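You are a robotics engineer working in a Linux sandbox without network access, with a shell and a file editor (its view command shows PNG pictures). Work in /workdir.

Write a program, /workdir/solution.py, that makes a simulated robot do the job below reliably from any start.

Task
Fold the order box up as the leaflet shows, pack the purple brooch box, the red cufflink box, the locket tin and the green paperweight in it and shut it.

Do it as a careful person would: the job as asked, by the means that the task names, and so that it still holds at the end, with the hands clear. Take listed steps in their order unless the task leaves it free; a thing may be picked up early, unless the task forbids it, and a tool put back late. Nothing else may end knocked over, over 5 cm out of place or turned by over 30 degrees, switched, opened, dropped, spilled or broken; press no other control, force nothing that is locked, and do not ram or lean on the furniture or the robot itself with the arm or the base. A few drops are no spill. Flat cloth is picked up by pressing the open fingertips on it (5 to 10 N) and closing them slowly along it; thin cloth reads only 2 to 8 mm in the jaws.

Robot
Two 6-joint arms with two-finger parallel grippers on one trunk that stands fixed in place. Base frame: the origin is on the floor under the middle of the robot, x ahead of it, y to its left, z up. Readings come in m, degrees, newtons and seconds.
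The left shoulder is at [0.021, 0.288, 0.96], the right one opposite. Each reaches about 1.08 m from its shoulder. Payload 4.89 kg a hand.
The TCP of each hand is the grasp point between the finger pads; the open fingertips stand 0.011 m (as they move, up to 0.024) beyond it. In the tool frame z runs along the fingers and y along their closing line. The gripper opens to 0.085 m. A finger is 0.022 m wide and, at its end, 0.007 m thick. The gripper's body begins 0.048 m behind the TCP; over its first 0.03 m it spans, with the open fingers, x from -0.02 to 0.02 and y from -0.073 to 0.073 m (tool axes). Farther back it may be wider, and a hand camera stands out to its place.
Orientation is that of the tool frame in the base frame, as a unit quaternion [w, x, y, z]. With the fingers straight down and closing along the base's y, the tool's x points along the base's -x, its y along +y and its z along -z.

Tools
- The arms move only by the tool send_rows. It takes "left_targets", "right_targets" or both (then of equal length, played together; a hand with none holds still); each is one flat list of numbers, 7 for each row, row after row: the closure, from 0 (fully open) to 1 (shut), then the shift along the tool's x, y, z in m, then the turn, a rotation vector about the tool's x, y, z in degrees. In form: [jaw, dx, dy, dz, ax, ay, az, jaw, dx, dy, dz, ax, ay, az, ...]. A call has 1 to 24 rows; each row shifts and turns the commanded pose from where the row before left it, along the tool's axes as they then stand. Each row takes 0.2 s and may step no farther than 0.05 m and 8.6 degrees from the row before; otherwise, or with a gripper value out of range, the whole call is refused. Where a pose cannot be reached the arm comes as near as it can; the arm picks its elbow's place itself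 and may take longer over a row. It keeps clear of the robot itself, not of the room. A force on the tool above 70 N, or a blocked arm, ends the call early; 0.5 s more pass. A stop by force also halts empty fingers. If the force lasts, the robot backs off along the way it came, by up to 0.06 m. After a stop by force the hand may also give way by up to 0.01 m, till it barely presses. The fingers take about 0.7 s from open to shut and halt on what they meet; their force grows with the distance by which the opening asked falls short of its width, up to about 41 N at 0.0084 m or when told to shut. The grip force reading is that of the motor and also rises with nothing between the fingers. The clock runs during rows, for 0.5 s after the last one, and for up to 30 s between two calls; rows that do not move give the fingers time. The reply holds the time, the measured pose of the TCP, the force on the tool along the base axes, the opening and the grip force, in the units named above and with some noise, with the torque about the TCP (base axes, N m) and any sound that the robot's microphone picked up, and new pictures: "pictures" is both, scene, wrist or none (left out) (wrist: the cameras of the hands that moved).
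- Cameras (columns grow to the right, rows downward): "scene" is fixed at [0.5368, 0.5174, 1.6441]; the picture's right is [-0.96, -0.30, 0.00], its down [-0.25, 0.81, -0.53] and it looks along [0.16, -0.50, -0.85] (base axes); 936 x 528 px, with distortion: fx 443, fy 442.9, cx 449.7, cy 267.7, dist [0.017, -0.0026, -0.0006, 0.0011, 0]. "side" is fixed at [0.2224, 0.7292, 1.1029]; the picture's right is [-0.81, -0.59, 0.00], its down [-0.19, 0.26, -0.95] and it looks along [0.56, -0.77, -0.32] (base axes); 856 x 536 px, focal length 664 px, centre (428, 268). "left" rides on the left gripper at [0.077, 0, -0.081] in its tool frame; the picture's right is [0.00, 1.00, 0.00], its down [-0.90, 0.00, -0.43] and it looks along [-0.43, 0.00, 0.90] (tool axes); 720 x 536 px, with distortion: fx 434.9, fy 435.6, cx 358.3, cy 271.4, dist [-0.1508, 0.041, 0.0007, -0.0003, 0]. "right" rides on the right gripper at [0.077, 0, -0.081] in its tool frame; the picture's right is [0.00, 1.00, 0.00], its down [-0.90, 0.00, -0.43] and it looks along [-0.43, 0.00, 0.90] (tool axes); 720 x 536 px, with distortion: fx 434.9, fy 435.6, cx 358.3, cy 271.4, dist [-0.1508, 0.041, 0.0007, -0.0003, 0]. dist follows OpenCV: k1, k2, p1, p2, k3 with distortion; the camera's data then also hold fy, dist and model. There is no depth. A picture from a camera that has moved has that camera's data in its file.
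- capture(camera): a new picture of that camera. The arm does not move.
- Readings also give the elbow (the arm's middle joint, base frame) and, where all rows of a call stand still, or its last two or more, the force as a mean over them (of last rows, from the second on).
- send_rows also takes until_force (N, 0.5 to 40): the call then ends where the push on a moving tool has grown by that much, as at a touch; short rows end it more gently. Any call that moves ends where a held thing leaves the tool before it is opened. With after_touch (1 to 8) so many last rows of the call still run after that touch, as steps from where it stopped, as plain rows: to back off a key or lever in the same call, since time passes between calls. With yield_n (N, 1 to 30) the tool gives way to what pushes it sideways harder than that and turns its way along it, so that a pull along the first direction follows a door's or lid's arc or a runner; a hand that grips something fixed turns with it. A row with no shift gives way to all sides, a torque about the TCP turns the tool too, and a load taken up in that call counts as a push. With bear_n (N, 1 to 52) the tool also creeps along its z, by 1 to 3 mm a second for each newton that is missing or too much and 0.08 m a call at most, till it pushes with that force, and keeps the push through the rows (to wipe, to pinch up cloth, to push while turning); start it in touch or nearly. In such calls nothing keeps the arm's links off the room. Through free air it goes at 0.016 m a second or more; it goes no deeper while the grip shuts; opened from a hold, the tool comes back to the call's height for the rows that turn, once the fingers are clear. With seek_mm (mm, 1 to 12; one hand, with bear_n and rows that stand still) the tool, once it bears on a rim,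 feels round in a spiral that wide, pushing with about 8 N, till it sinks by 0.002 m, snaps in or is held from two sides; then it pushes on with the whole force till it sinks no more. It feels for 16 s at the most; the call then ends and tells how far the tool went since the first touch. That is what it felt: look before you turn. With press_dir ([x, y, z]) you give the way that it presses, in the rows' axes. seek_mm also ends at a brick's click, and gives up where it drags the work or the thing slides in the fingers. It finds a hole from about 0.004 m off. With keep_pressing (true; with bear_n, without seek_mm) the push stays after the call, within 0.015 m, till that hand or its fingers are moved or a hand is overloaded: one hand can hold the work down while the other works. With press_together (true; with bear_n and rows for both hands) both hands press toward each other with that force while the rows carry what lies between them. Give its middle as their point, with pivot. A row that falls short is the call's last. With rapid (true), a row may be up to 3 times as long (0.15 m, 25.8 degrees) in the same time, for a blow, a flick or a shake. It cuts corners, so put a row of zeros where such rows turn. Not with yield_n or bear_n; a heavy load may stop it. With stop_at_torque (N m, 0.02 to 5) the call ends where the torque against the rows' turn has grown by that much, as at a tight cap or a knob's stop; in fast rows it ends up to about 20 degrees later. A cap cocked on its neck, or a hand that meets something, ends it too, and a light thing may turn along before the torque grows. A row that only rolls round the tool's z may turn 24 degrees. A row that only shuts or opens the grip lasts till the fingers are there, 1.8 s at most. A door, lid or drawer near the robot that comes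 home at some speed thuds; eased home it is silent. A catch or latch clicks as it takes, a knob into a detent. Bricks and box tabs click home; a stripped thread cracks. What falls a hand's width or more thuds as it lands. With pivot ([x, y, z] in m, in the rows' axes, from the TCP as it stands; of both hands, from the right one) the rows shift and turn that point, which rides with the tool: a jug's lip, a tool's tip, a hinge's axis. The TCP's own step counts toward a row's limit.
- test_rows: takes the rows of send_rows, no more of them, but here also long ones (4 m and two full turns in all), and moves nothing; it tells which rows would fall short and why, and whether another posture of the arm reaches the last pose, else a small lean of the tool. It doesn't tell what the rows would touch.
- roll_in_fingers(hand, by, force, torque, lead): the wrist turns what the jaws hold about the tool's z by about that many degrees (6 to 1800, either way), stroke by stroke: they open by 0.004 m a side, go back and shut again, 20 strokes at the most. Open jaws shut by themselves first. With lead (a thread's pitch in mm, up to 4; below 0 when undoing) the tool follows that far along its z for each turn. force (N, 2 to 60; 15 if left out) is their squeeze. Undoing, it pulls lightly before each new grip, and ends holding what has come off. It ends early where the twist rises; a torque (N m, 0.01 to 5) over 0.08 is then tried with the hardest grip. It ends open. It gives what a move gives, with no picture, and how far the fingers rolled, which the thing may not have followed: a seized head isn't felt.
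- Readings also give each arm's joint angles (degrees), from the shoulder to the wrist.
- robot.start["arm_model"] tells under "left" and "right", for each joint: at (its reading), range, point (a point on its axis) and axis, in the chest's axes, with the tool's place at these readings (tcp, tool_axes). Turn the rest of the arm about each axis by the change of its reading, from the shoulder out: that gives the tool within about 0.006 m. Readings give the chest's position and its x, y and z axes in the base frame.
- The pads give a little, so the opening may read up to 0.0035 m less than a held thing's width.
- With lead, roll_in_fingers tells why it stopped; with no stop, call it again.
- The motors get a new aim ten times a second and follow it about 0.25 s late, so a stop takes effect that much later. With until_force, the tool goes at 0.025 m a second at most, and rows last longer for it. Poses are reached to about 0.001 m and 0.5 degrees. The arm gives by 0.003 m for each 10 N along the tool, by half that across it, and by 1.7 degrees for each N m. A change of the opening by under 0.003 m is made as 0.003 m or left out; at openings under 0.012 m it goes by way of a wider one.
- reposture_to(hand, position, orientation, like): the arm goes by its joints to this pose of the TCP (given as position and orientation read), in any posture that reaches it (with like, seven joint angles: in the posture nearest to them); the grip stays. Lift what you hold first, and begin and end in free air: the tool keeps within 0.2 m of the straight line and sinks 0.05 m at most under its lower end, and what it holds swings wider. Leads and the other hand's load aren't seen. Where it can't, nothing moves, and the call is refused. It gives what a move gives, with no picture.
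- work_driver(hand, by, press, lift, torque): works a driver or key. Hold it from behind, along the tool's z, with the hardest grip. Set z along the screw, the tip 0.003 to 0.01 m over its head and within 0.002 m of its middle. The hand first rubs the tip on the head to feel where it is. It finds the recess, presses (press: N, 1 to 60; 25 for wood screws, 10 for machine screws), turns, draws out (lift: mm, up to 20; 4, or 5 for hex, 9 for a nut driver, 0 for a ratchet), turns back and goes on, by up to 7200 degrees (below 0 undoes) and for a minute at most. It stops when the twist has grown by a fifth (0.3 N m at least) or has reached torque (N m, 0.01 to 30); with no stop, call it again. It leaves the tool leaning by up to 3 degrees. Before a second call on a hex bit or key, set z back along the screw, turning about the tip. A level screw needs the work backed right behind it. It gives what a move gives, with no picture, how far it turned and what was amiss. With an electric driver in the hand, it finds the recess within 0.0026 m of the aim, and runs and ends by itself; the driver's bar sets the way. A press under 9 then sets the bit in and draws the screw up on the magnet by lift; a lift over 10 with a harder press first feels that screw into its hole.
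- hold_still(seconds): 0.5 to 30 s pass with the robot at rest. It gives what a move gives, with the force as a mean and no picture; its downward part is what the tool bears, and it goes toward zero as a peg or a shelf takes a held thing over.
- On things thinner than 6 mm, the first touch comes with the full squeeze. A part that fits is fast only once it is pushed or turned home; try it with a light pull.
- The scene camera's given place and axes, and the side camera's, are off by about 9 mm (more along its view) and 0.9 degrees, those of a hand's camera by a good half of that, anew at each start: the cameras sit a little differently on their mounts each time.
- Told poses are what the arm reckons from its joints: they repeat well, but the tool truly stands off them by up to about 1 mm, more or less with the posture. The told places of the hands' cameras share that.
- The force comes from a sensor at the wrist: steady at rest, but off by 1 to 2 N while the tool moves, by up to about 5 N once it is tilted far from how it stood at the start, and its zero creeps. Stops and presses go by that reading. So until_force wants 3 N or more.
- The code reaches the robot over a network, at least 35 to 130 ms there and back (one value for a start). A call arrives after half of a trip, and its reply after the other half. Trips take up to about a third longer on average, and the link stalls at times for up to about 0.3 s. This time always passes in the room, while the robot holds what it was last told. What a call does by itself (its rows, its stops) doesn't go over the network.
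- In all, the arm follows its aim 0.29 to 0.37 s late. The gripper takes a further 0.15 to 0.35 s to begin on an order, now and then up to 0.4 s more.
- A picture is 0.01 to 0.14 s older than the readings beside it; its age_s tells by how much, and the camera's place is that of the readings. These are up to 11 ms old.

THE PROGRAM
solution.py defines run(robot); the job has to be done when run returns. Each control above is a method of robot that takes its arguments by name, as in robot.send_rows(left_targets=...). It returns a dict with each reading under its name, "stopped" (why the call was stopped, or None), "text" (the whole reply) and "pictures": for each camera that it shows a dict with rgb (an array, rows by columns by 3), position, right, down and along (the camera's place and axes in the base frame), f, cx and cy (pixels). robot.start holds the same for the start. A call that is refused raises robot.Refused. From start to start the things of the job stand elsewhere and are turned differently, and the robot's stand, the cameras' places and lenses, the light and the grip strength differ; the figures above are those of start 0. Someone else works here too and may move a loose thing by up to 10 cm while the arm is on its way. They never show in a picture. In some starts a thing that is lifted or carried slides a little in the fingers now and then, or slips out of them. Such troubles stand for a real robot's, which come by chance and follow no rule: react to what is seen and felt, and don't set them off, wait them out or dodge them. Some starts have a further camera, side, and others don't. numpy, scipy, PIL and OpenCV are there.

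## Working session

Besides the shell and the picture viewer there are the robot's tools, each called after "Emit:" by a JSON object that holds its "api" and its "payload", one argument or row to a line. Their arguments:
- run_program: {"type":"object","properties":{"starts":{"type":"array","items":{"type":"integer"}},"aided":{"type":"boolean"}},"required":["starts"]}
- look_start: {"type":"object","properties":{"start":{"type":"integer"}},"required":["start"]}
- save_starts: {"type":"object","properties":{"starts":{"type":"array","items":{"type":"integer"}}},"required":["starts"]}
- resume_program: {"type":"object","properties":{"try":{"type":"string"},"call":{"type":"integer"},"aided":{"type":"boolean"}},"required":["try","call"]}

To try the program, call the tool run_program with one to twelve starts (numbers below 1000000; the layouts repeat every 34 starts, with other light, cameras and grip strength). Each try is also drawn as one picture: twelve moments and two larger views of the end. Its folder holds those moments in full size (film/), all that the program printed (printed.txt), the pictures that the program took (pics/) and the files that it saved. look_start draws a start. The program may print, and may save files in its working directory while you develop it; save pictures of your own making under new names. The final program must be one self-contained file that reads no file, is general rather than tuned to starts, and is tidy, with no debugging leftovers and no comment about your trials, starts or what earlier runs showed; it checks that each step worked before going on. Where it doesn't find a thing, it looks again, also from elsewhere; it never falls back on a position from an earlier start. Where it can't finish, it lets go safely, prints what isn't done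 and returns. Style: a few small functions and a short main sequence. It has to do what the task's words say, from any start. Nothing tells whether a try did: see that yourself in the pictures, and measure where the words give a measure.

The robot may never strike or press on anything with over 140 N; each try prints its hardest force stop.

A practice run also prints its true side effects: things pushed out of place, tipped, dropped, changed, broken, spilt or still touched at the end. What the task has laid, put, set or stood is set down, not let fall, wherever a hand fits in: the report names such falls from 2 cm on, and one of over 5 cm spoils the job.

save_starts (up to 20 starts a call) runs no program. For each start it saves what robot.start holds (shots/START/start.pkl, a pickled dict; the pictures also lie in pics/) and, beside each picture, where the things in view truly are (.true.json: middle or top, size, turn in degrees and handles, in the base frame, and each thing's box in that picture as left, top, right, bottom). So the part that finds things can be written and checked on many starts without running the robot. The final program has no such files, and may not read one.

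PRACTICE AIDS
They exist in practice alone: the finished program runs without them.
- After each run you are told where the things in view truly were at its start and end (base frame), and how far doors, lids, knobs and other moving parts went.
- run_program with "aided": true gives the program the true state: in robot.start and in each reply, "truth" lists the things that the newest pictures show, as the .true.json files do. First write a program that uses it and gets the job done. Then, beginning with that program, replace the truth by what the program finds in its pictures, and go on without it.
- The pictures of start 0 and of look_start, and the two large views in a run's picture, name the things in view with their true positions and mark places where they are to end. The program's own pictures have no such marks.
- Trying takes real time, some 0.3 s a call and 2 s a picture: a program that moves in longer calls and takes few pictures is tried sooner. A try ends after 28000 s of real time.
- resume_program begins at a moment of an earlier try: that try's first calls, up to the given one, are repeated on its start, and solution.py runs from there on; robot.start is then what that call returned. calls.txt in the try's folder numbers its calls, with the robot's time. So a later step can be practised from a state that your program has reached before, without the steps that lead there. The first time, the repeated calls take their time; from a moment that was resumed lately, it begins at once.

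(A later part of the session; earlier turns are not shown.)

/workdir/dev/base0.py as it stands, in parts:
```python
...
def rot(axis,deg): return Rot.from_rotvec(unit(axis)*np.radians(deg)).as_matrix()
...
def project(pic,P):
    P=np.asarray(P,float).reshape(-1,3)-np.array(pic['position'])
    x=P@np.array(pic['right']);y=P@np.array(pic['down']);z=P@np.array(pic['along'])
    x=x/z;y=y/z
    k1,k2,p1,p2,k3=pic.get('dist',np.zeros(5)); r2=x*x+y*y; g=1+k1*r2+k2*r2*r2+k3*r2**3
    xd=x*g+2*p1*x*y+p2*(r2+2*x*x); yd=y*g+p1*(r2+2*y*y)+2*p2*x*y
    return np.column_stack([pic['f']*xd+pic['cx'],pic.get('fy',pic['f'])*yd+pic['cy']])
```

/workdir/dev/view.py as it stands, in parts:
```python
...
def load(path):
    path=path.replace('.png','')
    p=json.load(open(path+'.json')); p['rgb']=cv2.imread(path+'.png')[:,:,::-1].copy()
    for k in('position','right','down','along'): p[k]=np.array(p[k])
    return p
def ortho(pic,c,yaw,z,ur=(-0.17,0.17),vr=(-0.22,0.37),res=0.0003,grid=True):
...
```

View /tmp/s.png

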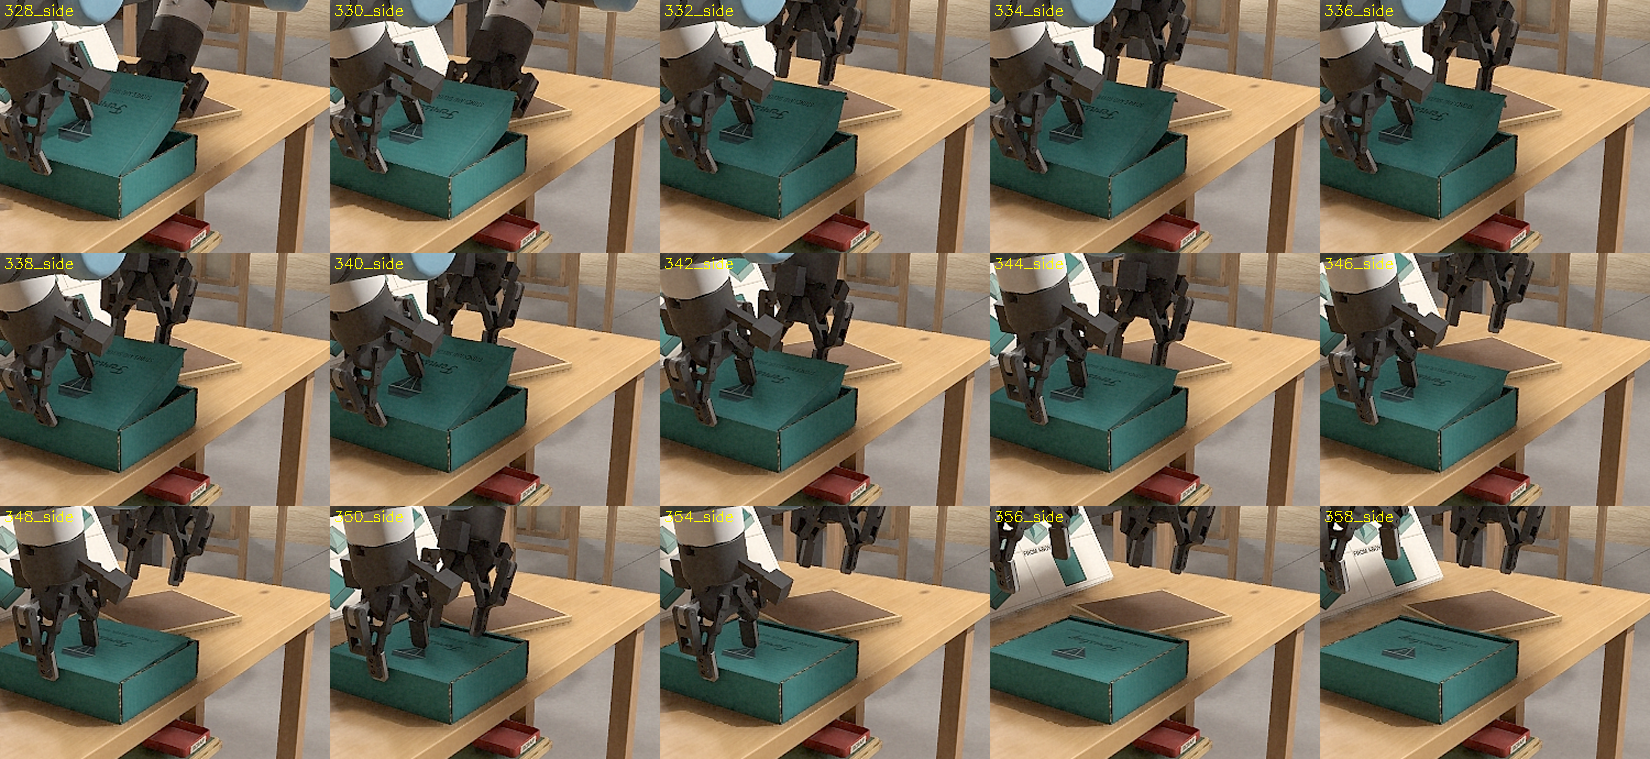

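```bash
cd /workdir && cat dev/view.py; python3 - <<'E'
import json,glob,collections,pickle,numpy as np,cv2
S=collections.defaultdict(set)
ims=[]
for i in range(34):
    for f in glob.glob(f'shots/{i}/**/*.true.json',recursive=True):
        for x in json.load(open(f)):
            if 'size' in x: S[x['name']].add((tuple(x['size']),tuple(x.get('foot_top_z',()))))
    s=pickle.load(open(f'shots/{i}/start.pkl','rb'))
    p=s['pictures']['scene']
    print(i,np.round(p['position'],2),np.round(p['along'],2),p['rgb'].shape[:2],round(p['f']),'side' in s['pictures'],np.round(s['left_position'],2),np.round(s['right_position'],2),s['pictures']['left']['rgb'].shape[:2],round(s['pictures']['left']['f']))
for k,v in S.items(): print(k,len(v),list(v)[:3])
E
```

```text
import json,sys,glob,os
sys.path.insert(0,'/workdir/dev')
from base0 import *
def load(path):
    path=path.replace('.png','')
    p=json.load(open(path+'.json')); p['rgb']=cv2.imread(path+'.png')[:,:,::-1].copy()
    for k in('position','right','down','along'): p[k]=np.array(p[k])
    return p
def ortho(pic,c,yaw,z,ur=(-0.17,0.17),vr=(-0.22,0.37),res=0.0003,grid=True):
    # columns: v (box y), rows: u (box x)
    u=np.arange(ur[0],ur[1],res); v=np.arange(vr[0],vr[1],res)
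    V,U=np.meshgrid(v,u); R=rot([0,0,1],yaw)
    P=np.stack([U,V,0*U],-1).reshape(-1,3)@R.T+[c[0],c[1],z]
    uv=project(pic,P).reshape(*U.shape,2).astype(np.float32)
    im=cv2.remap(pic['rgb'][:,:,::-1],uv[...,0],uv[...,1],cv2.INTER_CUBIC).copy()
    if grid:
        for k in range(int(np.ceil(vr[0]*100)),int(vr[1]*100)+1):
            x=int(round((k/100-vr[0])/res))
            for m in range(int(np.ceil(ur[0]*100)),int(ur[1]*100)+1):
                y=int(round((m/100-ur[0])/res)); cv2.circle(im,(x,y),1,(0,0,255) if k%5==0 or m%5==0 else (255,255,255),-1)
                if k==int(np.ceil(vr[0]*100)) and m%2==0: cv2.putText(im,str(m*10),(2,y+4),0,0.45,(0,255,255),1)
            if k%2==0: cv2.putText(im,str(k*10),(x-12,12),0,0.45,(0,255,255),1)
    return im
0 [0.54 0.52 1.64] [ 0.16 -0.5  -0.85] (528, 936) 443 True [0.59 0.13 0.99] [ 0.59 -0.39  1.04] (536, 720) 435
1 [ 0.34 -0.31  1.6 ] [ 0.42  0.37 -0.83] (528, 936) 632 True [0.61 0.23 1.01] [ 0.63 -0.33  1.01] (536, 720) 435
2 [0.35 0.59 1.74] [ 0.37 -0.39 -0.84] (528, 936) 514 True [0.54 0.16 1.02] [ 0.38 -0.63  1.05] (536, 720) 435
3 [0.45 0.74 1.49] [ 0.34 -0.6  -0.72] (528, 936) 471 True [0.58 0.18 1.03] [ 0.66 -0.27  1.07] (536, 720) 435
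4 [ 0.47 -0.56  1.93] [ 0.24  0.46 -0.86] (528, 936) 716 True [0.62 0.19 0.98] [ 0.62 -0.22  0.98] (536, 720) 435
5 [ 0.5  -0.39  1.6 ] [ 0.31  0.47 -0.83] (528, 936) 652 True [0.64 0.24 1.  ] [ 0.52 -0.22  1.04] (536, 720) 435
6 [ 0.58 -0.36  1.69] [ 0.2   0.46 -0.87] (528, 936) 632 True [0.71 0.36 1.02] [ 0.5  -0.25  1.06] (536, 720) 435
7 [0.83 0.97 1.39] [-0.04 -0.81 -0.58] (528, 936) 567 True [0.7  0.33 1.05] [ 0.51 -0.24  1.06] (536, 720) 435
8 [ 0.57 -0.41  1.59] [ 0.2   0.53 -0.83] (528, 936) 638 True [0.58 0.21 1.05] [ 0.57 -0.2   0.99] (536, 720) 435
9 [0.27 0.8  1.38] [ 0.44 -0.7  -0.56] (528, 936) 688 True [0.51 0.22 1.04] [ 0.64 -0.3   1.05] (536, 720) 435
10 [0.53 0.77 1.42] [ 0.23 -0.71 -0.67] (528, 936) 500 True [0.54 0.14 1.05] [ 0.63 -0.32  0.99] (536, 720) 435
11 [ 0.66 -0.7   1.55] [ 0.1   0.62 -0.78] (528, 936) 594 True [0.63 0.13 1.06] [ 0.47 -0.41  1.  ] (536, 720) 435
12 [0.33 0.84 1.36] [ 0.41 -0.72 -0.56] (528, 936) 618 True [0.5  0.25 1.07] [ 0.6  -0.32  1.  ] (536, 720) 435
13 [ 0.62 -0.75  1.86] [ 0.15  0.6  -0.78] (528, 936) 716 True [0.54 0.15 1.05] [ 0.55 -0.31  0.99] (536, 720) 435
14 [0.51 0.8  1.48] [ 0.36 -0.63 -0.69] (528, 936) 578 True [0.55 0.26 1.06] [ 0.62 -0.31  1.06] (536, 720) 435
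15 [ 1.35 -0.34  1.46] [-0.64  0.34 -0.68] (528, 936) 603 True [0.61 0.19 1.06] [ 0.69 -0.37  1.  ] (536, 720) 435
16 [0.33 0.88 1.36] [ 0.37 -0.71 -0.6 ] (528, 936) 552 True [0.51 0.24 1.07] [ 0.54 -0.14  0.99] (536, 720) 435
17 [0.45 0.65 1.56] [ 0.4  -0.55 -0.73] (528, 936) 525 True [0.53 0.19 1.01] [ 0.62 -0.39  1.06] (536, 720) 435
18 [0.46 1.   1.95] [ 0.21 -0.54 -0.82] (528, 936) 616 True [0.62 0.42 1.  ] [ 0.52 -0.21  1.04] (536, 720) 435
19 [0.86 0.78 1.34] [-0.07 -0.83 -0.56] (528, 936) 558 True [0.55 0.08 1.01] [ 0.51 -0.33  1.04] (536, 720) 435
20 [0.57 0.9  1.41] [ 0.14 -0.76 -0.63] (528, 936) 496 True [0.62 0.23 0.97] [ 0.67 -0.3   1.04] (536, 720) 435
21 [ 0.42 -0.23  1.64] [ 0.36  0.37 -0.86] (528, 936) 673 True [0.65 0.23 1.05] [ 0.52 -0.21  1.  ] (536, 720) 435
22 [0.61 1.04 1.42] [ 0.2  -0.76 -0.62] (528, 936) 547 True [0.51 0.37 0.99] [ 0.54 -0.14  1.05] (536, 720) 435
23 [ 0.64 -0.43  1.67] [ 0.2   0.4  -0.89] (528, 936) 539 True [0.65 0.21 0.98] [ 0.52 -0.29  1.02] (536, 720) 435
24 [0.56 0.63 1.55] [ 0.24 -0.59 -0.77] (528, 936) 453 True [0.54 0.17 1.05] [ 0.65 -0.38  1.06] (536, 720) 435
25 [ 0.68 -0.75  1.37] [ 0.17  0.8  -0.58] (528, 936) 690 True [0.52 0.2  1.06] [ 0.58 -0.37  0.98] (536, 720) 435
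26 [0.04 1.25 1.81] [ 0.41 -0.7  -0.58] (528, 936) 716 True [0.64 0.13 0.98] [ 0.64 -0.44  1.01] (536, 720) 435
27 [0.4  0.72 1.42] [ 0.34 -0.65 -0.68] (528, 936) 576 True [0.63 0.15 1.02] [ 0.56 -0.26  1.05] (536, 720) 435
28 [ 0.55 -0.54  1.6 ] [ 0.23  0.48 -0.85] (528, 936) 701 True [0.57 0.16 0.99] [ 0.64 -0.43  0.97] (536, 720) 435
29 [0.26 0.73 1.35] [ 0.5  -0.65 -0.57] (528, 936) 595 True [0.54 0.15 1.06] [ 0.63 -0.28  0.98] (536, 720) 435
30 [ 0.6  -0.56  1.47] [ 0.26  0.68 -0.68] (528, 936) 681 True [0.61 0.27 1.01] [ 0.51 -0.23  1.  ] (536, 720) 435
31 [ 0.33 -0.4   1.62] [ 0.44  0.51 -0.74] (528, 936) 716 True [0.68 0.33 1.02] [ 0.7  -0.35  1.01] (536, 720) 435
32 [ 0.62 -0.55  1.61] [ 0.2   0.57 -0.8 ] (528, 936) 683 True [0.58 0.26 1.  ] [ 0.59 -0.37  1.08] (536, 720) 435
33 [0.4  1.22 1.54] [ 0.25 -0.78 -0.58] (528, 936) 716 True [0.65 0.22 1.04] [ 0.59 -0.2   1.01] (536, 720) 435
```

```bash
cd /workdir && ls shots/1 shots/1/* | head -20; python3 - <<'E'
import json,glob,collections,pickle,numpy as np,cv2,sys
sys.path.insert(0,'dev')
from base0 import *
S=collections.defaultdict(set)
ims=[]
for i in range(34):
    for f in glob.glob(f'shots/{i}/pics/*.true.json')+glob.glob(f'shots/{i}/*.true.json'):
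        for x in json.load(open(f)):
            if 'size' in x: S[x['name']].add((tuple(x['size']),tuple(x.get('foot_top_z',()))))
    s=pickle.load(open(f'shots/{i}/start.pkl','rb'))
    p=s['pictures']['scene']
    X,Y=np.meshgrid(np.arange(0.4,1.3,0.005),np.arange(-0.65,0.95,0.005),indexing='ij')
    uv=project(p,np.stack([X,Y,0*X+0.74],-1)).reshape(*X.shape,2).astype(np.float32)
    im=cv2.remap(p['rgb'][:,:,::-1],uv[...,0],uv[...,1],cv2.INTER_LINEAR)[::-1,::-1].copy()
    cv2.putText(im,str(i),(3,15),0,0.5,(0,255,255),1); ims.append(im)
ims+= [ims[0]*0]*2
cv2.imwrite('/tmp/s.png',np.vstack([np.hstack(ims[i:i+6]) for i in range(0,36,6)]))
for k,v in S.items(): print(k,len(v),list(v)[:3])
E
```

```text
shots/1/start.pkl

shots/1:
pics
start.pkl

shots/1/pics:
000_left.json
000_left.png
000_left.true.json
000_right.json
000_right.png
000_right.true.json
000_scene.json
000_scene.png
000_scene.true.json
000_side.json
000_side.png
000_side.true.json
```

View /tmp/s.png

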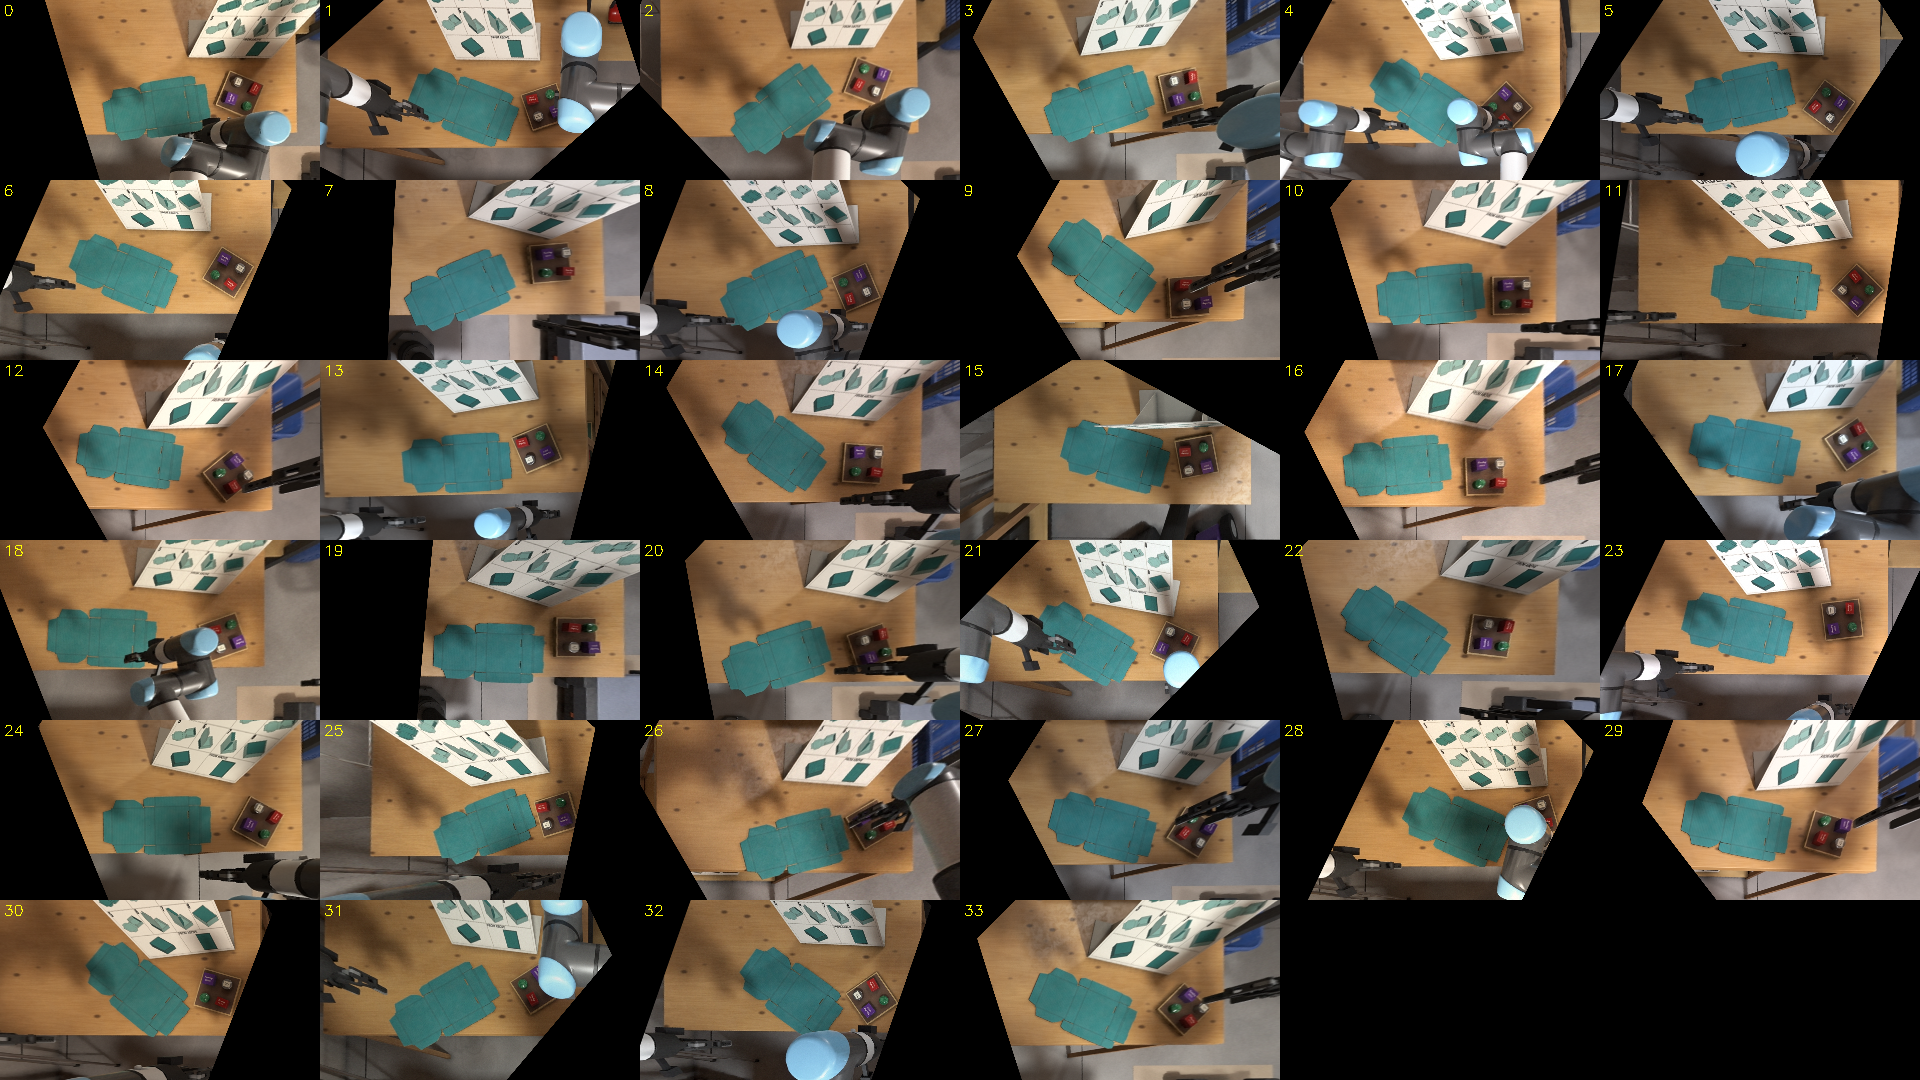

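```bash
cd /workdir && python3 - <<'E'
import json,glob,collections
S=collections.defaultdict(set); L=[]
for i in range(34):
    for f in glob.glob(f'shots/{i}/pics/*.true.json'):
        for x in json.load(open(f))['things']:
            if 'size' in x: S[x['name']].add((tuple(x['size']),tuple(x.get('foot_top_z',()))))
            if x['name']=='box leaflet': L.append((i,x['centre'],x['yaw']))
for k,v in S.items(): print(k,len(v),list(v)[:2])
print(dict((i,(c[:2],y)) for i,c,y in L))
import pickle
s=pickle.load(open('shots/0/start.pkl','rb'))
print(s.keys()); print({k:(v if k!='rgb' else v.shape) for k,v in s['pictures']['left'].items()}); print(s['text'][:1500])
E
```

```text
order box 1 [((0.189, 0.173, 0.003), (0.74, 0.743))]
purple brooch box 1 [((0.052, 0.052, 0.02), (0.752, 0.772))]
order box inside 1 [((0.162, 0.136), ())]
red cufflink box 1 [((0.054, 0.04, 0.02), (0.752, 0.772))]
locket tin 1 [((0.049, 0.049, 0.019), (0.752, 0.771))]
green paperweight 1 [((0.046, 0.046, 0.021), (0.752, 0.773))]
brown project board 1 [((0.19, 0.19, 0.012), (0.74, 0.752))]
{}
dict_keys(['stopped', 'text', 'clock', 'left_position', 'left_orientation', 'left_force', 'left_ft_torque', 'left_finger_gap', 'left_grip_force', 'left_joint angles', 'left_elbow', 'right_position', 'right_orientation', 'right_force', 'right_ft_torque', 'right_finger_gap', 'right_grip_force', 'right_joint angles', 'right_elbow', 'chest position', 'chest axes', 'pictures', 'arm_model'])
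{'position': array([0.5101, 0.1266, 1.0687]), 'right': array([ 4.e-04,  1.e+00, -7.e-04]), 'down': array([ 9.037e-01, -1.000e-04,  4.282e-01]), 'along': array([ 4.282e-01, -9.000e-04, -9.037e-01]), 'f': 434.9, 'cx': 358.3, 'cy': 271.4, 'fy': 435.6, 'dist': array([-0.1508,  0.041 ,  0.0007, -0.0003,  0.    ]), 'model': 'radial', 'age_s': 0.122, 'rgb': (536, 720, 3)}
clock: 0.0
left_position: [0.5871, 0.1265, 0.9869]
left_orientation: [-0.001, 0.0, 1.0, 0.0]
left_force: [0.0, 0.0, 0.0]
left_ft_torque: [0.0, 0.0, 0.0]
left_finger_gap: 0.0852
left_grip_force: 0.1
left_joint angles: [16.3, 16.6, 0.0, 94.0, 110.6, 89.9, 16.2]
left_elbow: [0.1751, 0.3792, 1.3671]
right_position: [0.5934, -0.3936, 1.0442]
right_orientation: [0.0, 0.0, 1.0, 0.0]
right_force: [0.0, 0.0, 0.0]
right_ft_torque: [0.0, 0.0, 0.0]
right_finger_gap: 0.0852
right_grip_force: 0.1
right_joint angles: [-11.7, 5.0, 0.0, 99.3, 104.4, 90.0, -11.7]
right_elbow: [0.098, -0.4208, 1.3829]
chest position: [0.0002, 0.0, 0.9601]
chest axes: [[1.0, 0.0, 0.0], [0.0, 1.0, 0.0], [0.0, 0.0, 1.0]]
```

View /workdir/shots/3/pics/000_left.png

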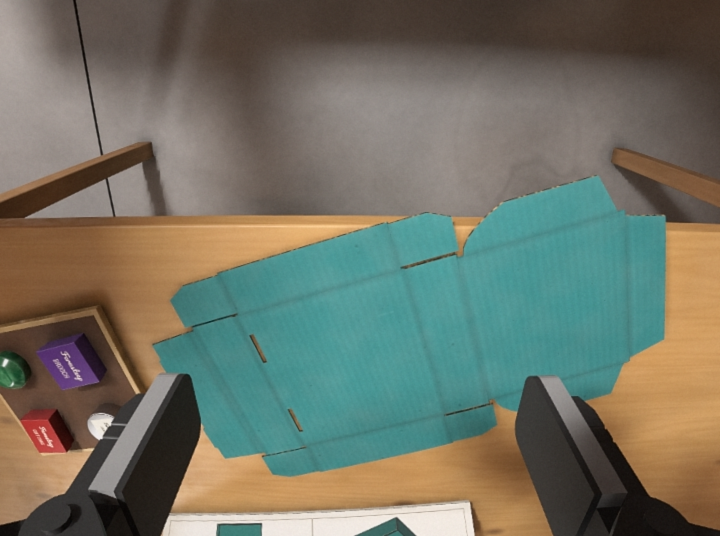

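```bash
cd /workdir && cat > dev/vis0.py <<'E'
import numpy as np, cv2
from scipy.ndimage import map_coordinates
from scipy.optimize import least_squares
from scipy.spatial.transform import Rotation as Rot
from base0 import *
TABLE=0.74
Z=np.array([0,0,1.])
def mirrored(half): return half+[(-u,v) for u,v in half[::-1]]
# name: (parent, point on hinge, outward direction, outline)
PANELS={'floor':(None,(0,0),(0,1),mirrored([(94.5,-86.6),(94.5,86.6)])),
 'front':('floor',(0,-86.6),(0,-1),mirrored([(96,-86.6),(96,-135.5)])),
 'rim':('front',(0,-135.5),(0,-1),mirrored([(93,-135.5),(93,-142.3)])),
 'inner':('rim',(0,-142.3),(0,-1),mirrored([(93,-142.3),(89.5,-189.5),(70,-189.5),(68,-192),(37,-192),(35,-189.5)])),
 'back':('floor',(0,86.6),(0,1),mirrored([(95,86.6),(95,135.6)])),
 'lid':('back',(0,135.6),(0,1),mirrored([(90.5,135.6),(90.5,298.7)])),
 'flap':('lid',(0,298.7),(0,1),mirrored([(87,298.7),(75,339.7)]))}
for name,s in (('near',-1),('far',1)):
    flip=lambda pts:[(s*u,v) for u,v in pts]
    PANELS[name+' side']=('floor',(s*94.5,0),(s,0),flip([(94.5,-83.2),(144,-83.2),(144,83.2),(94.5,83.2)]))
    PANELS[name+' front ear']=(name+' side',(0,-83.2),(0,-1),flip([(97,-83.2),(142,-83.2),(142,-125),(128,-142),(97,-142)]))
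    PANELS[name+' back ear']=(name+' side',(0,83.2),(0,1),flip([(97,83.2),(142,83.2),(142,122),(128,138),(97,138)]))
    PANELS[name+' wing']=('lid',(s*90,0),(s,0),flip([(90+d,135.6+t) for t,d in((4,0),(8,13),(14,21),(30,33),(48,41),(137,41),(153,0))]))
def placements(pose,angles):
    out={None:(rot(Z,pose[2]),np.array([pose[0],pose[1],TABLE+0.0015]))}
    for name,(parent,point,way,_) in PANELS.items():
        R,t=out[parent]; Q=rot(np.cross([*way,0],Z),angles.get(name,0)); p=np.array([*point,0])/1000
        out[name]=R@Q,t+R@(p-Q@p)
    return out
def dense(poly,step=5):
    poly=np.array(poly,float); out=[]
    for a,b in zip(poly,np.roll(poly,-1,0)):
        n=int(np.ceil(np.linalg.norm(b-a)/step)); out+=[a+(b-a)*i/n for i in range(n)]
    return np.c_[out,np.zeros(len(out))]/1000
OUTLINES={n:dense(p[3]) for n,p in PANELS.items()}
def faces(pose,angles,eye):
    out=[]
    for name,(R,t) in placements(pose,angles).items():
        if name:
            P=OUTLINES[name]@R.T+t
            out.append(P+R[:,2]*0.0015*np.sign((eye-P[0])@R[:,2]))
    return out
def corrected(pic,c):
    A=np.array([pic['right'],pic['down'],pic['along']]).T; B=A@Rot.from_rotvec(c[3:],degrees=True).as_matrix()
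    return {**pic,'position':pic['position']+A@c[:3]/1000,'right':B[:,0],'down':B[:,1],'along':B[:,2]}
def colours(pic):
    hsv=cv2.cvtColor(pic['rgb'].astype(np.float32)/255,cv2.COLOR_RGB2HSV); return cv2.split(hsv)
def card_masks(pic):
    h,s,v=colours(pic)
    teal=((h>150)&(h<205)&(s>0.3)&(v>0.04)).astype(np.uint8)
    k=np.ones((5,5),np.uint8)
    teal=cv2.morphologyEx(cv2.morphologyEx(teal,cv2.MORPH_OPEN,k[:3,:3]),cv2.MORPH_CLOSE,k)
    wood=((h>10)&(h<55)&(s>0.3)&(v>0.1)).astype(np.uint8)&(1-teal)
    return teal,wood
def signed(mask):
    d=lambda m:cv2.distanceTransform(m,cv2.DIST_L2,cv2.DIST_MASK_PRECISE)
    return d(1-mask)-d(mask)+mask-0.5
def sample(im,uv,outside=0): return map_coordinates(im,uv[:,::-1].T,order=1,cval=outside)
def drawn(pic,polys):
    m=np.zeros(pic['rgb'].shape[:2],np.uint8)
    for P in polys: cv2.fillPoly(m,[np.round(np.clip(project(pic,P),-3000,3000)*16).astype(np.int32)],1,shift=4)
    return cv2.morphologyEx(m,cv2.MORPH_CLOSE,np.ones((5,5),np.uint8))
E
cat > /tmp/t1.py <<'E'
import sys,pickle,json; sys.path.insert(0,'/workdir/dev')
from vis0 import *
from view import ortho
ims=[]
for i in (3,13):
    s=pickle.load(open(f'/workdir/shots/{i}/start.pkl','rb')); pic=s['pictures']['left']
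    t=[x for x in json.load(open(f'/workdir/shots/{i}/pics/000_scene.true.json'))['things'] if x['name']=='order box'][0]
    pose=[*t['centre'][:2],t['yaw']]
    teal,wood=card_masks(pic); sd=signed(teal); known=cv2.dilate(wood,np.ones((9,9),np.uint8)).astype(float)
    c=np.zeros(6)
    for sc in (6,2,1,0.7):
        q=corrected(pic,c); F=faces(pose,{},q['position']); P=np.vstack(F); uv=project(q,P)
        keep=(sample(signed(drawn(q,F)),uv,-9)>-1.3)&((sample(known,uv)>0.5)|(sc>3))
        r=least_squares(lambda c:np.r_[sample(sd,project(corrected(pic,c),P[keep])),c[:3]/20,c[3:]/2],c,loss='cauchy',f_scale=sc,diff_step=None,x_scale=[5]*3+[.5]*3); c=r.x
    print(c.round(2),keep.sum(),np.median(np.abs(r.fun)))
    q=corrected(pic,c); res=0.0003
    im=ortho(q,pose[:2],pose[2],0.743,ur=(-0.16,0.16),vr=(-0.21,0.36),res=res,grid=False)
    for n,p in PANELS.items():
        pts=np.array(p[3])/1000; cv2.polylines(im,[np.round(np.c_[pts[:,1]+0.21,pts[:,0]+0.16]/res*16).astype(np.int32)],True,(0,0,255),1,shift=4)
    ims.append(im)
cv2.imwrite('/tmp/s.png',ims[1])
E
python3 /tmp/t1.py
```

```text
[-1.78 -3.74 -0.24  0.14 -0.08 -0.45] 243 0.36173051595687866
[ -0.1   -0.52 -10.5   -0.54   0.54  -0.47] 298 0.6386301517486572
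```

View /tmp/s.png

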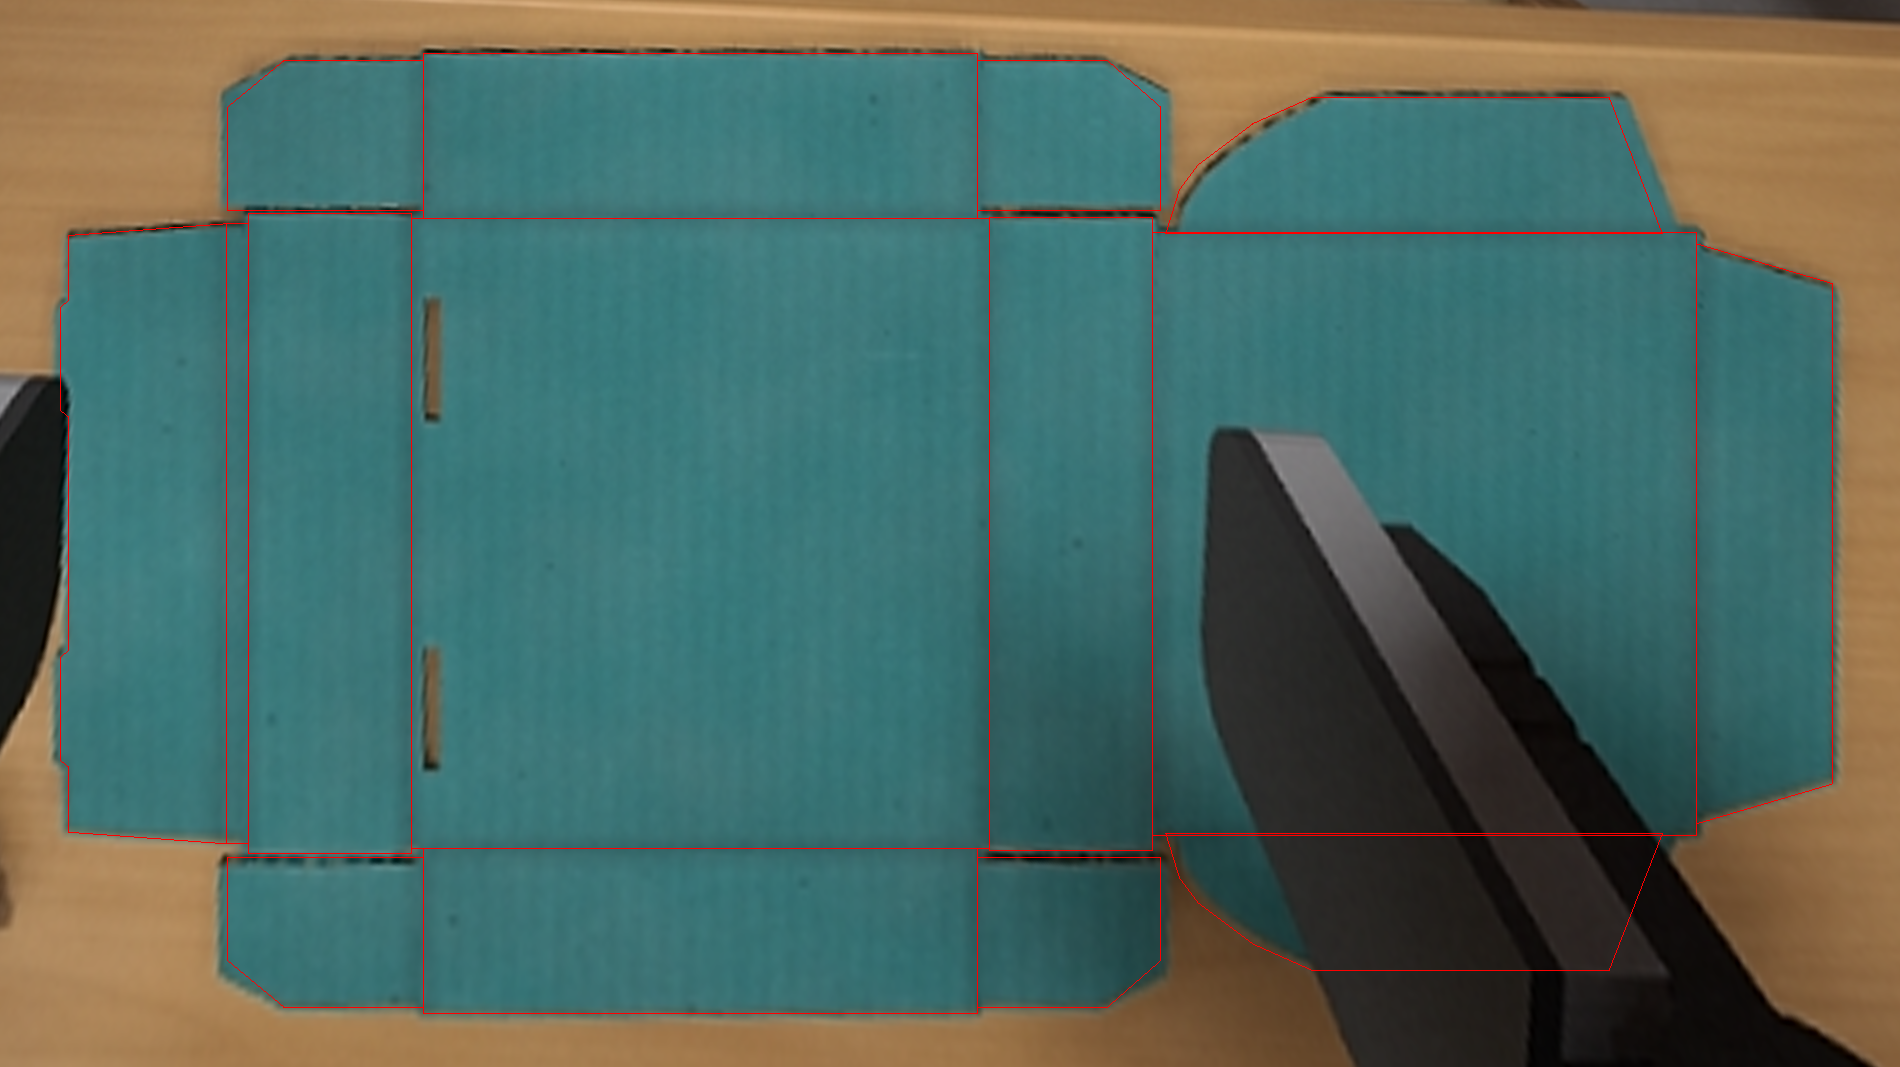

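```bash
cd /workdir && python3 - <<'E'
import json,glob,collections,numpy as np,sys
sys.path.insert(0,'dev')
from base0 import *
S=collections.defaultdict(list)
for i in range(34):
    T={}
    for f in glob.glob(f'shots/{i}/pics/*.true.json'):
        for x in json.load(open(f))['things']: T[x['name']]=x
    b=T['order box']
    # yaw from lid / inner wall
    a=np.array(T['order box lid']['axis'][:2]); yaw=np.degrees(np.arctan2(a[1],a[0]))
    if 'order box lid flap' in T and 'order box inner wall' in T:
        d=np.array(T['order box lid flap']['centre'])-T['order box inner wall']['centre']; yaw=np.degrees(np.arctan2(-d[0],d[1]))
    R=rot([0,0,1],yaw)
    for n,x in T.items():
        if n.startswith('order box ') and 'centre' in x:
            S[n].append(np.r_[R.T@(np.array(x['centre'])-b['centre']),R.T@(np.array(x['pivot'])-b['centre'])]*1000)
print(T['order box left lid wing'])
for n,v in sorted(S.items()): print(n,len(v),np.mean(v,0).round(2),np.std(v,0).round(1))
E
```

```text
Traceback (most recent call last):
  File "<stdin>", line 11, in <module>
KeyError: 'order box lid'
```

```bash
cd /workdir && python3 - <<'E'
import json,glob,collections,numpy as np,sys
sys.path.insert(0,'dev')
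from base0 import *
S=collections.defaultdict(list)
for i in range(34):
    T={}
    for f in glob.glob(f'shots/{i}/pics/*.true.json'):
        for x in json.load(open(f))['things']: T[x['name']]=x
    if 'order box' not in T: continue
    b=T['order box']; yaw=b['yaw']
    for n in ('order box lid','order box back wall','order box lid flap'):
        if n in T: a=np.array(T[n]['axis'][:2]); yaw=np.degrees(np.arctan2(a[1],a[0]))
    R=rot([0,0,1],yaw)
    for n,x in T.items():
        if n.startswith('order box ') and 'centre' in x:
            S[n].append(np.r_[R.T@(np.array(x['centre'])-b['centre']),R.T@(np.array(x['pivot'])-b['centre'])]*1000); last=x
print(last)
for n,v in sorted(S.items()): print(n,len(v),np.mean(v,0).round(2),np.std(v,0).round(1))
E
```

```text
{'name': 'order box right side', 'centre': [0.845, 0.211, 0.741], 'moves': 'turns', 'axis': [-0.4, -0.92, 0.0], 'pivot': [0.823, 0.221, 0.741], 'now': 0.0, 'shut_open': [90.0, 0.0], 'box': [259, 303, 422, 389]}
order box back wall 31 [-4.0000e-02  1.1124e+02  0.0000e+00 -2.0000e-02  8.6680e+01  0.0000e+00] [0.6 0.4 0.  0.4 0.4 0. ]
order box front wall 31 [ 4.000e-02 -1.113e+02  0.000e+00 -4.000e-02 -8.657e+01  0.000e+00] [0.5 0.5 0.  0.5 0.4 0. ]
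order box inner wall 23 [ 4.0000e-02 -1.6646e+02  0.0000e+00  6.0000e-02 -1.4230e+02  0.0000e+00] [0.6 0.5 0.  0.4 0.4 0. ]
order box left back ear 34 [-119.01  110.72    0.   -119.8    83.28    0.  ] [0.5 0.7 0.  0.5 0.6 0. ]
order box left front ear 32 [-119.16 -112.35    0.   -119.88  -83.09    0.  ] [0.6 0.6 0.  0.4 0.6 0. ]
order box left lid wing 26 [-109.05  220.46    0.    -90.05  217.38    0.  ] [0.8 0.6 0.  0.7 0.5 0. ]
order box left side 34 [-1.1925e+02 -1.0000e-02  0.0000e+00 -9.4510e+01  5.0000e-02  0.0000e+00] [0.4 0.6 0.  0.4 0.6 0. ]
order box lid 21 [-9.0000e-02  2.1722e+02  0.0000e+00 -7.0000e-02  1.3559e+02  0.0000e+00] [0.7 0.4 0.  0.5 0.3 0. ]
order box lid flap 5 [5.3000e-01 3.1885e+02 0.0000e+00 1.9000e-01 2.9861e+02 0.0000e+00] [0.8 0.6 0.  0.7 0.6 0. ]
order box right back ear 9 [118.8  110.54   0.   119.69  83.08   0.  ] [0.4 0.5 0.  0.3 0.4 0. ]
order box right front ear 5 [ 119.14 -112.49    0.    119.78  -83.27    0.  ] [0.4 0.3 0.  0.3 0.3 0. ]
order box right lid wing 3 [108.74 220.21   0.    89.96 217.     0.  ] [0.4 0.2 0.  0.5 0.4 0. ]
order box right side 12 [119.2   -0.18   0.    94.63  -0.14   0.  ] [0.3 0.4 0.  0.5 0.5 0. ]
order box wall top 27 [-1.2000e-01 -1.3908e+02  0.0000e+00 -5.0000e-02 -1.3553e+02  0.0000e+00] [0.5 0.4 0.  0.5 0.5 0. ]
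```

```bash
mkdir -p /workdir/src && cd /workdir/src && cat > a_head.py <<'E'
"""Folds the order box, packs the four things in it and shuts it.

Lengths are in mm and heights count from the table top. In the box's frame u runs across
the blank, away from the robot, and v along it, from the front wall to the lid.
"""
import re
from collections import namedtuple

import cv2
import numpy as np
from scipy.ndimage import map_coordinates
from scipy.optimize import least_squares
from scipy.spatial.transform import Rotation

HANDS = ("left", "right")
UP = np.array([0.0, 0.0, 1.0])
TABLE = np.array([0.0, 0.0, 740.0])
SHOULDER = {"left": np.array([60.0, 420.0]), "right": np.array([60.0, -420.0])}
REACH = 905
CAMERA_MOUNT = np.array([77.0, 0.0, -81.0])


class Trouble(Exception):
    """A move was stopped, or something is not as it has to be."""


# ---------------------------------------------------------------- geometry

Way = namedtuple("Way", "point axes gap step")


def heading(degrees):
    return np.array([np.cos(np.radians(degrees)), np.sin(np.radians(degrees))])


def turn(axis, degrees):
    return Rotation.from_rotvec(np.multiply(axis, degrees), degrees=True).as_matrix()


def finger_length(gap):
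    """How far the fingertips stand beyond the TCP at this opening."""
    return np.sqrt(57.2 ** 2 - (gap / 2 - 5.7) ** 2) - 32.7


class Frame:
    """A level frame on the table."""

    def __init__(self, x, y, yaw):
        self.x, self.y, self.yaw = x, y, yaw
        self.axes = turn(UP, yaw)

    def __call__(self, u, v, z=0):
        return self.axes @ (u, v, z) + (self.x, self.y, 0)

    def local(self, point):
        return (point - self(0, 0)) @ self.axes

    def tool(self, roll=0, lean=0, toward=-90):
        """Fingers down, closing along v at roll 0, the hand leaning toward a heading."""
        return self.axes @ turn((*heading(toward + 90), 0), lean) @ turn(UP, roll) @ np.diag([-1, 1, -1])

    def way(self, u, v, z, axes, gap=0, step=45, spot=(0, 0)):
        """The pose that puts a spot of the fingertips (off their middle along the tool's x, y) at u, v, z."""
        return Way(self(u, v, z) - axes @ (*spot, finger_length(gap)), axes, gap, step)


BASE = Frame(0, 0, 0)


def in_reach(hand, way):
    wrist = way.point - 236 * way.axes[:, 2]
    return np.linalg.norm(wrist[:2] - SHOULDER[hand]) <= REACH


def viewpoint(target, axes, distance, gap=0):
    """The pose from which the hand's camera sees the target clear of the fingers."""
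    sight = (-0.29, 0, 0.96)
    return Way(target - axes @ (np.multiply(sight, distance) + CAMERA_MOUNT), axes, gap, 45)


E
cat > b_rig.py <<'E'
# ---------------------------------------------------------------- the robot

class Rig:
    """Moves the hands through lists of poses and takes pictures."""

    def __init__(self, robot):
        self.robot = robot
        self.reply = robot.hold_still(seconds=0.5)
        self.aim = {hand: self.pose(hand) for hand in HANDS}
        self.mount = {camera: np.zeros(6) for camera in HANDS + ("scene",)}

    def pose(self, hand):
        w, x, y, z = self.reply[hand + "_orientation"]
        point = np.multiply(self.reply[hand + "_position"], 1000) - TABLE
        return Way(point, Rotation.from_quat([x, y, z, w]).as_matrix(), self.gap(hand), 45)

    def gap(self, hand):
        return float(np.clip(self.reply[hand + "_finger_gap"] * 1000, 0, 85))

    def tip(self, hand):
        pose = self.pose(hand)
        return pose.point + pose.axes[:, 2] * finger_length(pose.gap)

    def force(self, hand):
        return np.array(self.reply.get(hand + "_mean force", self.reply[hand + "_force"]))

    def wait(self, seconds):
        self.reply = self.robot.hold_still(seconds=seconds)

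    def picture(self, camera):
        picture = dict(self.robot.capture(camera=camera)["pictures"][camera])
        picture["position"] = np.multiply(picture["position"], 1000) - TABLE
        picture["axes"] = np.column_stack([picture["right"], picture["down"], picture["along"]])
        return remounted(picture, self.mount[camera])

    def raised(self, hand, height=110):
        """The hand's aim, lifted straight up until the fingertips are at this height."""
        aim = self.aim[hand]
        tip = aim.point[2] + aim.axes[2, 2] * finger_length(aim.gap)
        return aim._replace(point=aim.point + UP * max(0, height - tip), step=45)

    def divided(self, hand, ways):
        """One pose for each row on the straight lines through these poses."""
        last, rows = self.aim[hand], []
        for way in ways:
            shift = way.point - last.point
            spin = Rotation.from_matrix(last.axes.T @ way.axes).as_rotvec(degrees=True)
            count = int(np.ceil(max(1, np.linalg.norm(shift) / way.step - 1e-6, np.linalg.norm(spin) / 8.4)))
            rows += [Way(last.point + shift * k / count, last.axes @ turn(spin, k / count), way.gap, 49)
                     for k in range(1, count + 1)]
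            last = way
        return rows

    def targets(self, hand, rows):
        numbers = []
        for row in rows:
            last, self.aim[hand] = self.aim[hand], row
            numbers += [1 - row.gap / 85, *(row.point - last.point) @ last.axes / 1000,
                        *Rotation.from_matrix(last.axes.T @ row.axes).as_rotvec(degrees=True)]
        return [float(number) for number in numbers]

    def move(self, left=(), right=(), carrying=False, **options):
        """Plays the poses; tells whether a touch asked for with until_force ended them."""
        plan = {hand: ways for hand, ways in zip(HANDS, (left, right)) if len(ways)}
        for _ in range(20):
            plan = {hand: self.divided(hand, ways) for hand, ways in plan.items()}
            length = max(map(len, plan.values()))
            plan = {hand: rows + rows[-1:] * (length - len(rows)) for hand, rows in plan.items()}
            rows = {hand + "_targets": self.targets(hand, plan[hand][:24]) for hand in plan}
            self.reply = self.robot.send_rows(pictures="none", **rows, **options)
            stop, done = self.reply["stopped"] or "", 24
            if "out of reach" in self.reply["text"]:
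                stop = stop or "a pose is out of reach"
            if stop:
                self.aim.update({hand: self.pose(hand)._replace(gap=self.aim[hand].gap) for hand in plan})
                if "left the tool" in stop and not carrying:
                    done = int(re.search(r"row (\d+)", stop).group(1)) - 1
                elif "until_force" in options and "limit" not in stop and "reach" not in stop:
                    return True
                else:
                    raise Trouble(stop)
            if done >= length:
                return False
            plan = {hand: rows[done:] for hand, rows in plan.items()}
        raise Trouble("the move does not come to its end")


E
cat > c_cam.py <<'E'
# ---------------------------------------------------------------- pictures

def remounted(picture, error):
    """The picture with its camera shifted (mm) and turned (degrees) along its own axes."""
    axes = picture["axes"]
    return {**picture, "position": picture["position"] + axes @ error[:3], "axes": axes @ turn(error[3:], 1)}


def project(picture, points):
    x, y, depth = np.moveaxis((points - picture["position"]) @ picture["axes"], -1, 0)
    x, y = (np.clip(c / np.maximum(depth, 1), -2, 2) for c in (x, y))
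    k1, k2, p1, p2, k3 = picture.get("dist", np.zeros(5))
    r2 = np.minimum(x * x + y * y, 2)
    gain = 1 + r2 * (k1 + r2 * (k2 + r2 * k3))
    column = x * gain + 2 * p1 * x * y + p2 * (r2 + 2 * x * x)
    row = y * gain + 2 * p2 * x * y + p1 * (r2 + 2 * y * y)
    return np.stack([picture["f"] * column + picture["cx"], picture.get("fy", picture["f"]) * row + picture["cy"]], -1)


E
cat > ../dev/spy.py <<'E'
# ---- development only
np.set_printoptions(suppress=True, linewidth=200)
def log(*a):
    with open('log.txt','a') as f: print(*a,file=f)
class Spy:
    """wraps the robot; logs moves and truth"""
    def __init__(s,robot): s.r=robot; s.start=robot.start; s.Refused=robot.Refused; s.rig=None; s.seen={}; s.n=0; s.fresh={}
    def __getattr__(s,k): return getattr(s.r,k)
    def capture(s,camera):
        r=s.r.capture(camera=camera); s.n+=1
        s.fresh={t['name'].replace('order box ',''):t for t in r.get('truth') or []}; s.seen.update(s.fresh)
        if s.fresh:
            import json; json.dump(list(s.fresh.values()),open('truth_%03d_%s.json'%(s.n,camera),'w'))
            b=s.fresh.get('order box'); short=lambda k:''.join(w[0] for w in k.split())
            log('   SNAP',s.n,camera,b and (b['centre'],b['yaw'],b['tilt']),' '.join('%s=%.1f'%(short(k),t['now']) for k,t in sorted(s.fresh.items()) if 'now' in t and abs(t['now'])>0.7))
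        return r
_move=Rig.move
def move(self,left=(),right=(),**kw):
    import sys
    f=sys._getframe(1); tag=f.f_code.co_name
    try: return _move(self,left,right,**kw)
    finally:
        W=getattr(self,'box',BASE)
        for h,w in zip(HANDS,(left,right)):
            if len(w):
                p=self.pose(h); known=('clock','left_','right_','chest','left joints','right joints','stopped','stops so')
                extra=' | '.join(l for l in self.reply['text'].split('\n') if not l.startswith(known))[:200]
                log('%6.1f'%self.reply['clock'],tag,h[0],'tip',W.local(self.tip(h)).round(1),'err',((p.point-w[-1].point)@W.axes).round(1),'a%.1f'%np.degrees(Rotation.from_matrix(p.axes.T@w[-1].axes).magnitude()),'F',(self.force(h)@W.axes).round(1),'g%.1f'%p.gap,(self.reply['stopped'] or '')[:110],extra)
Rig.move=move
def true_frame(spy,name):
    t=spy.seen[name]; return Frame(t['centre'][0]*1000,t['centre'][1]*1000,t['yaw'])
E
cat > ../dev/r_survey.py <<'E'
def run(robot):
    spy=Spy(robot); rig=Rig(spy)
    for c in ('scene','left','right'): rig.picture(c)
    park={'left':BASE.way(560,520,260,BASE.tool()),'right':BASE.way(560,-420,260,BASE.tool(90))}
    F=true_frame(spy,'order box'); T=F(0,60)
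    rig.move(left=[viewpoint(T,F.tool(0),430)],right=[park['right']]); rig.picture('left')
    rig.move(left=[viewpoint(F(0,30),F.tool(90,17,90),400,85)]); rig.picture('left')
    rig.move(left=[viewpoint(F(0,0),F.tool(-90),330,85)]); rig.picture('left')
    rig.move(left=[park['left']]); rig.picture('scene')
    rig.move(right=[viewpoint(F(0,-40),BASE.tool(90,10),400,85)]); rig.picture('right')
    rig.move(right=[viewpoint(F(0,-70),BASE.tool(0,10),340,85)]); rig.picture('right')
    names=['purple brooch box','red cufflink box','locket tin','green paperweight']
    c=np.mean([true_frame(spy,n)(0,0) for n in names if n in spy.seen],0)
    rig.move(right=[viewpoint(c,BASE.tool(0),330,85)]); rig.picture('right')
    rig.move(right=[viewpoint(c,BASE.tool(90),330,85)]); rig.picture('right')
    for n in names:
        G=true_frame(spy,n); G=Frame(G.x,G.y,(G.yaw+45)%90-45)
        w=[w for w in (G.way(0,0,110,G.tool(90,l,-110-G.yaw),85) for l in (0,8,16,24)) if in_reach('right',w)][0]
        rig.move(right=[w]); rig.picture('right')
E
cat > ../dev/mk <<'E'
#!/bin/bash
# usage: mk runner.py  -> development solution.py
cd /workdir; cat src/[a-y]_*.py dev/spy.py dev/$1 > solution.py; python3 -m py_compile solution.py
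E
chmod +x ../dev/mk; ../dev/mk r_survey.py
```

```text
(no output)
```

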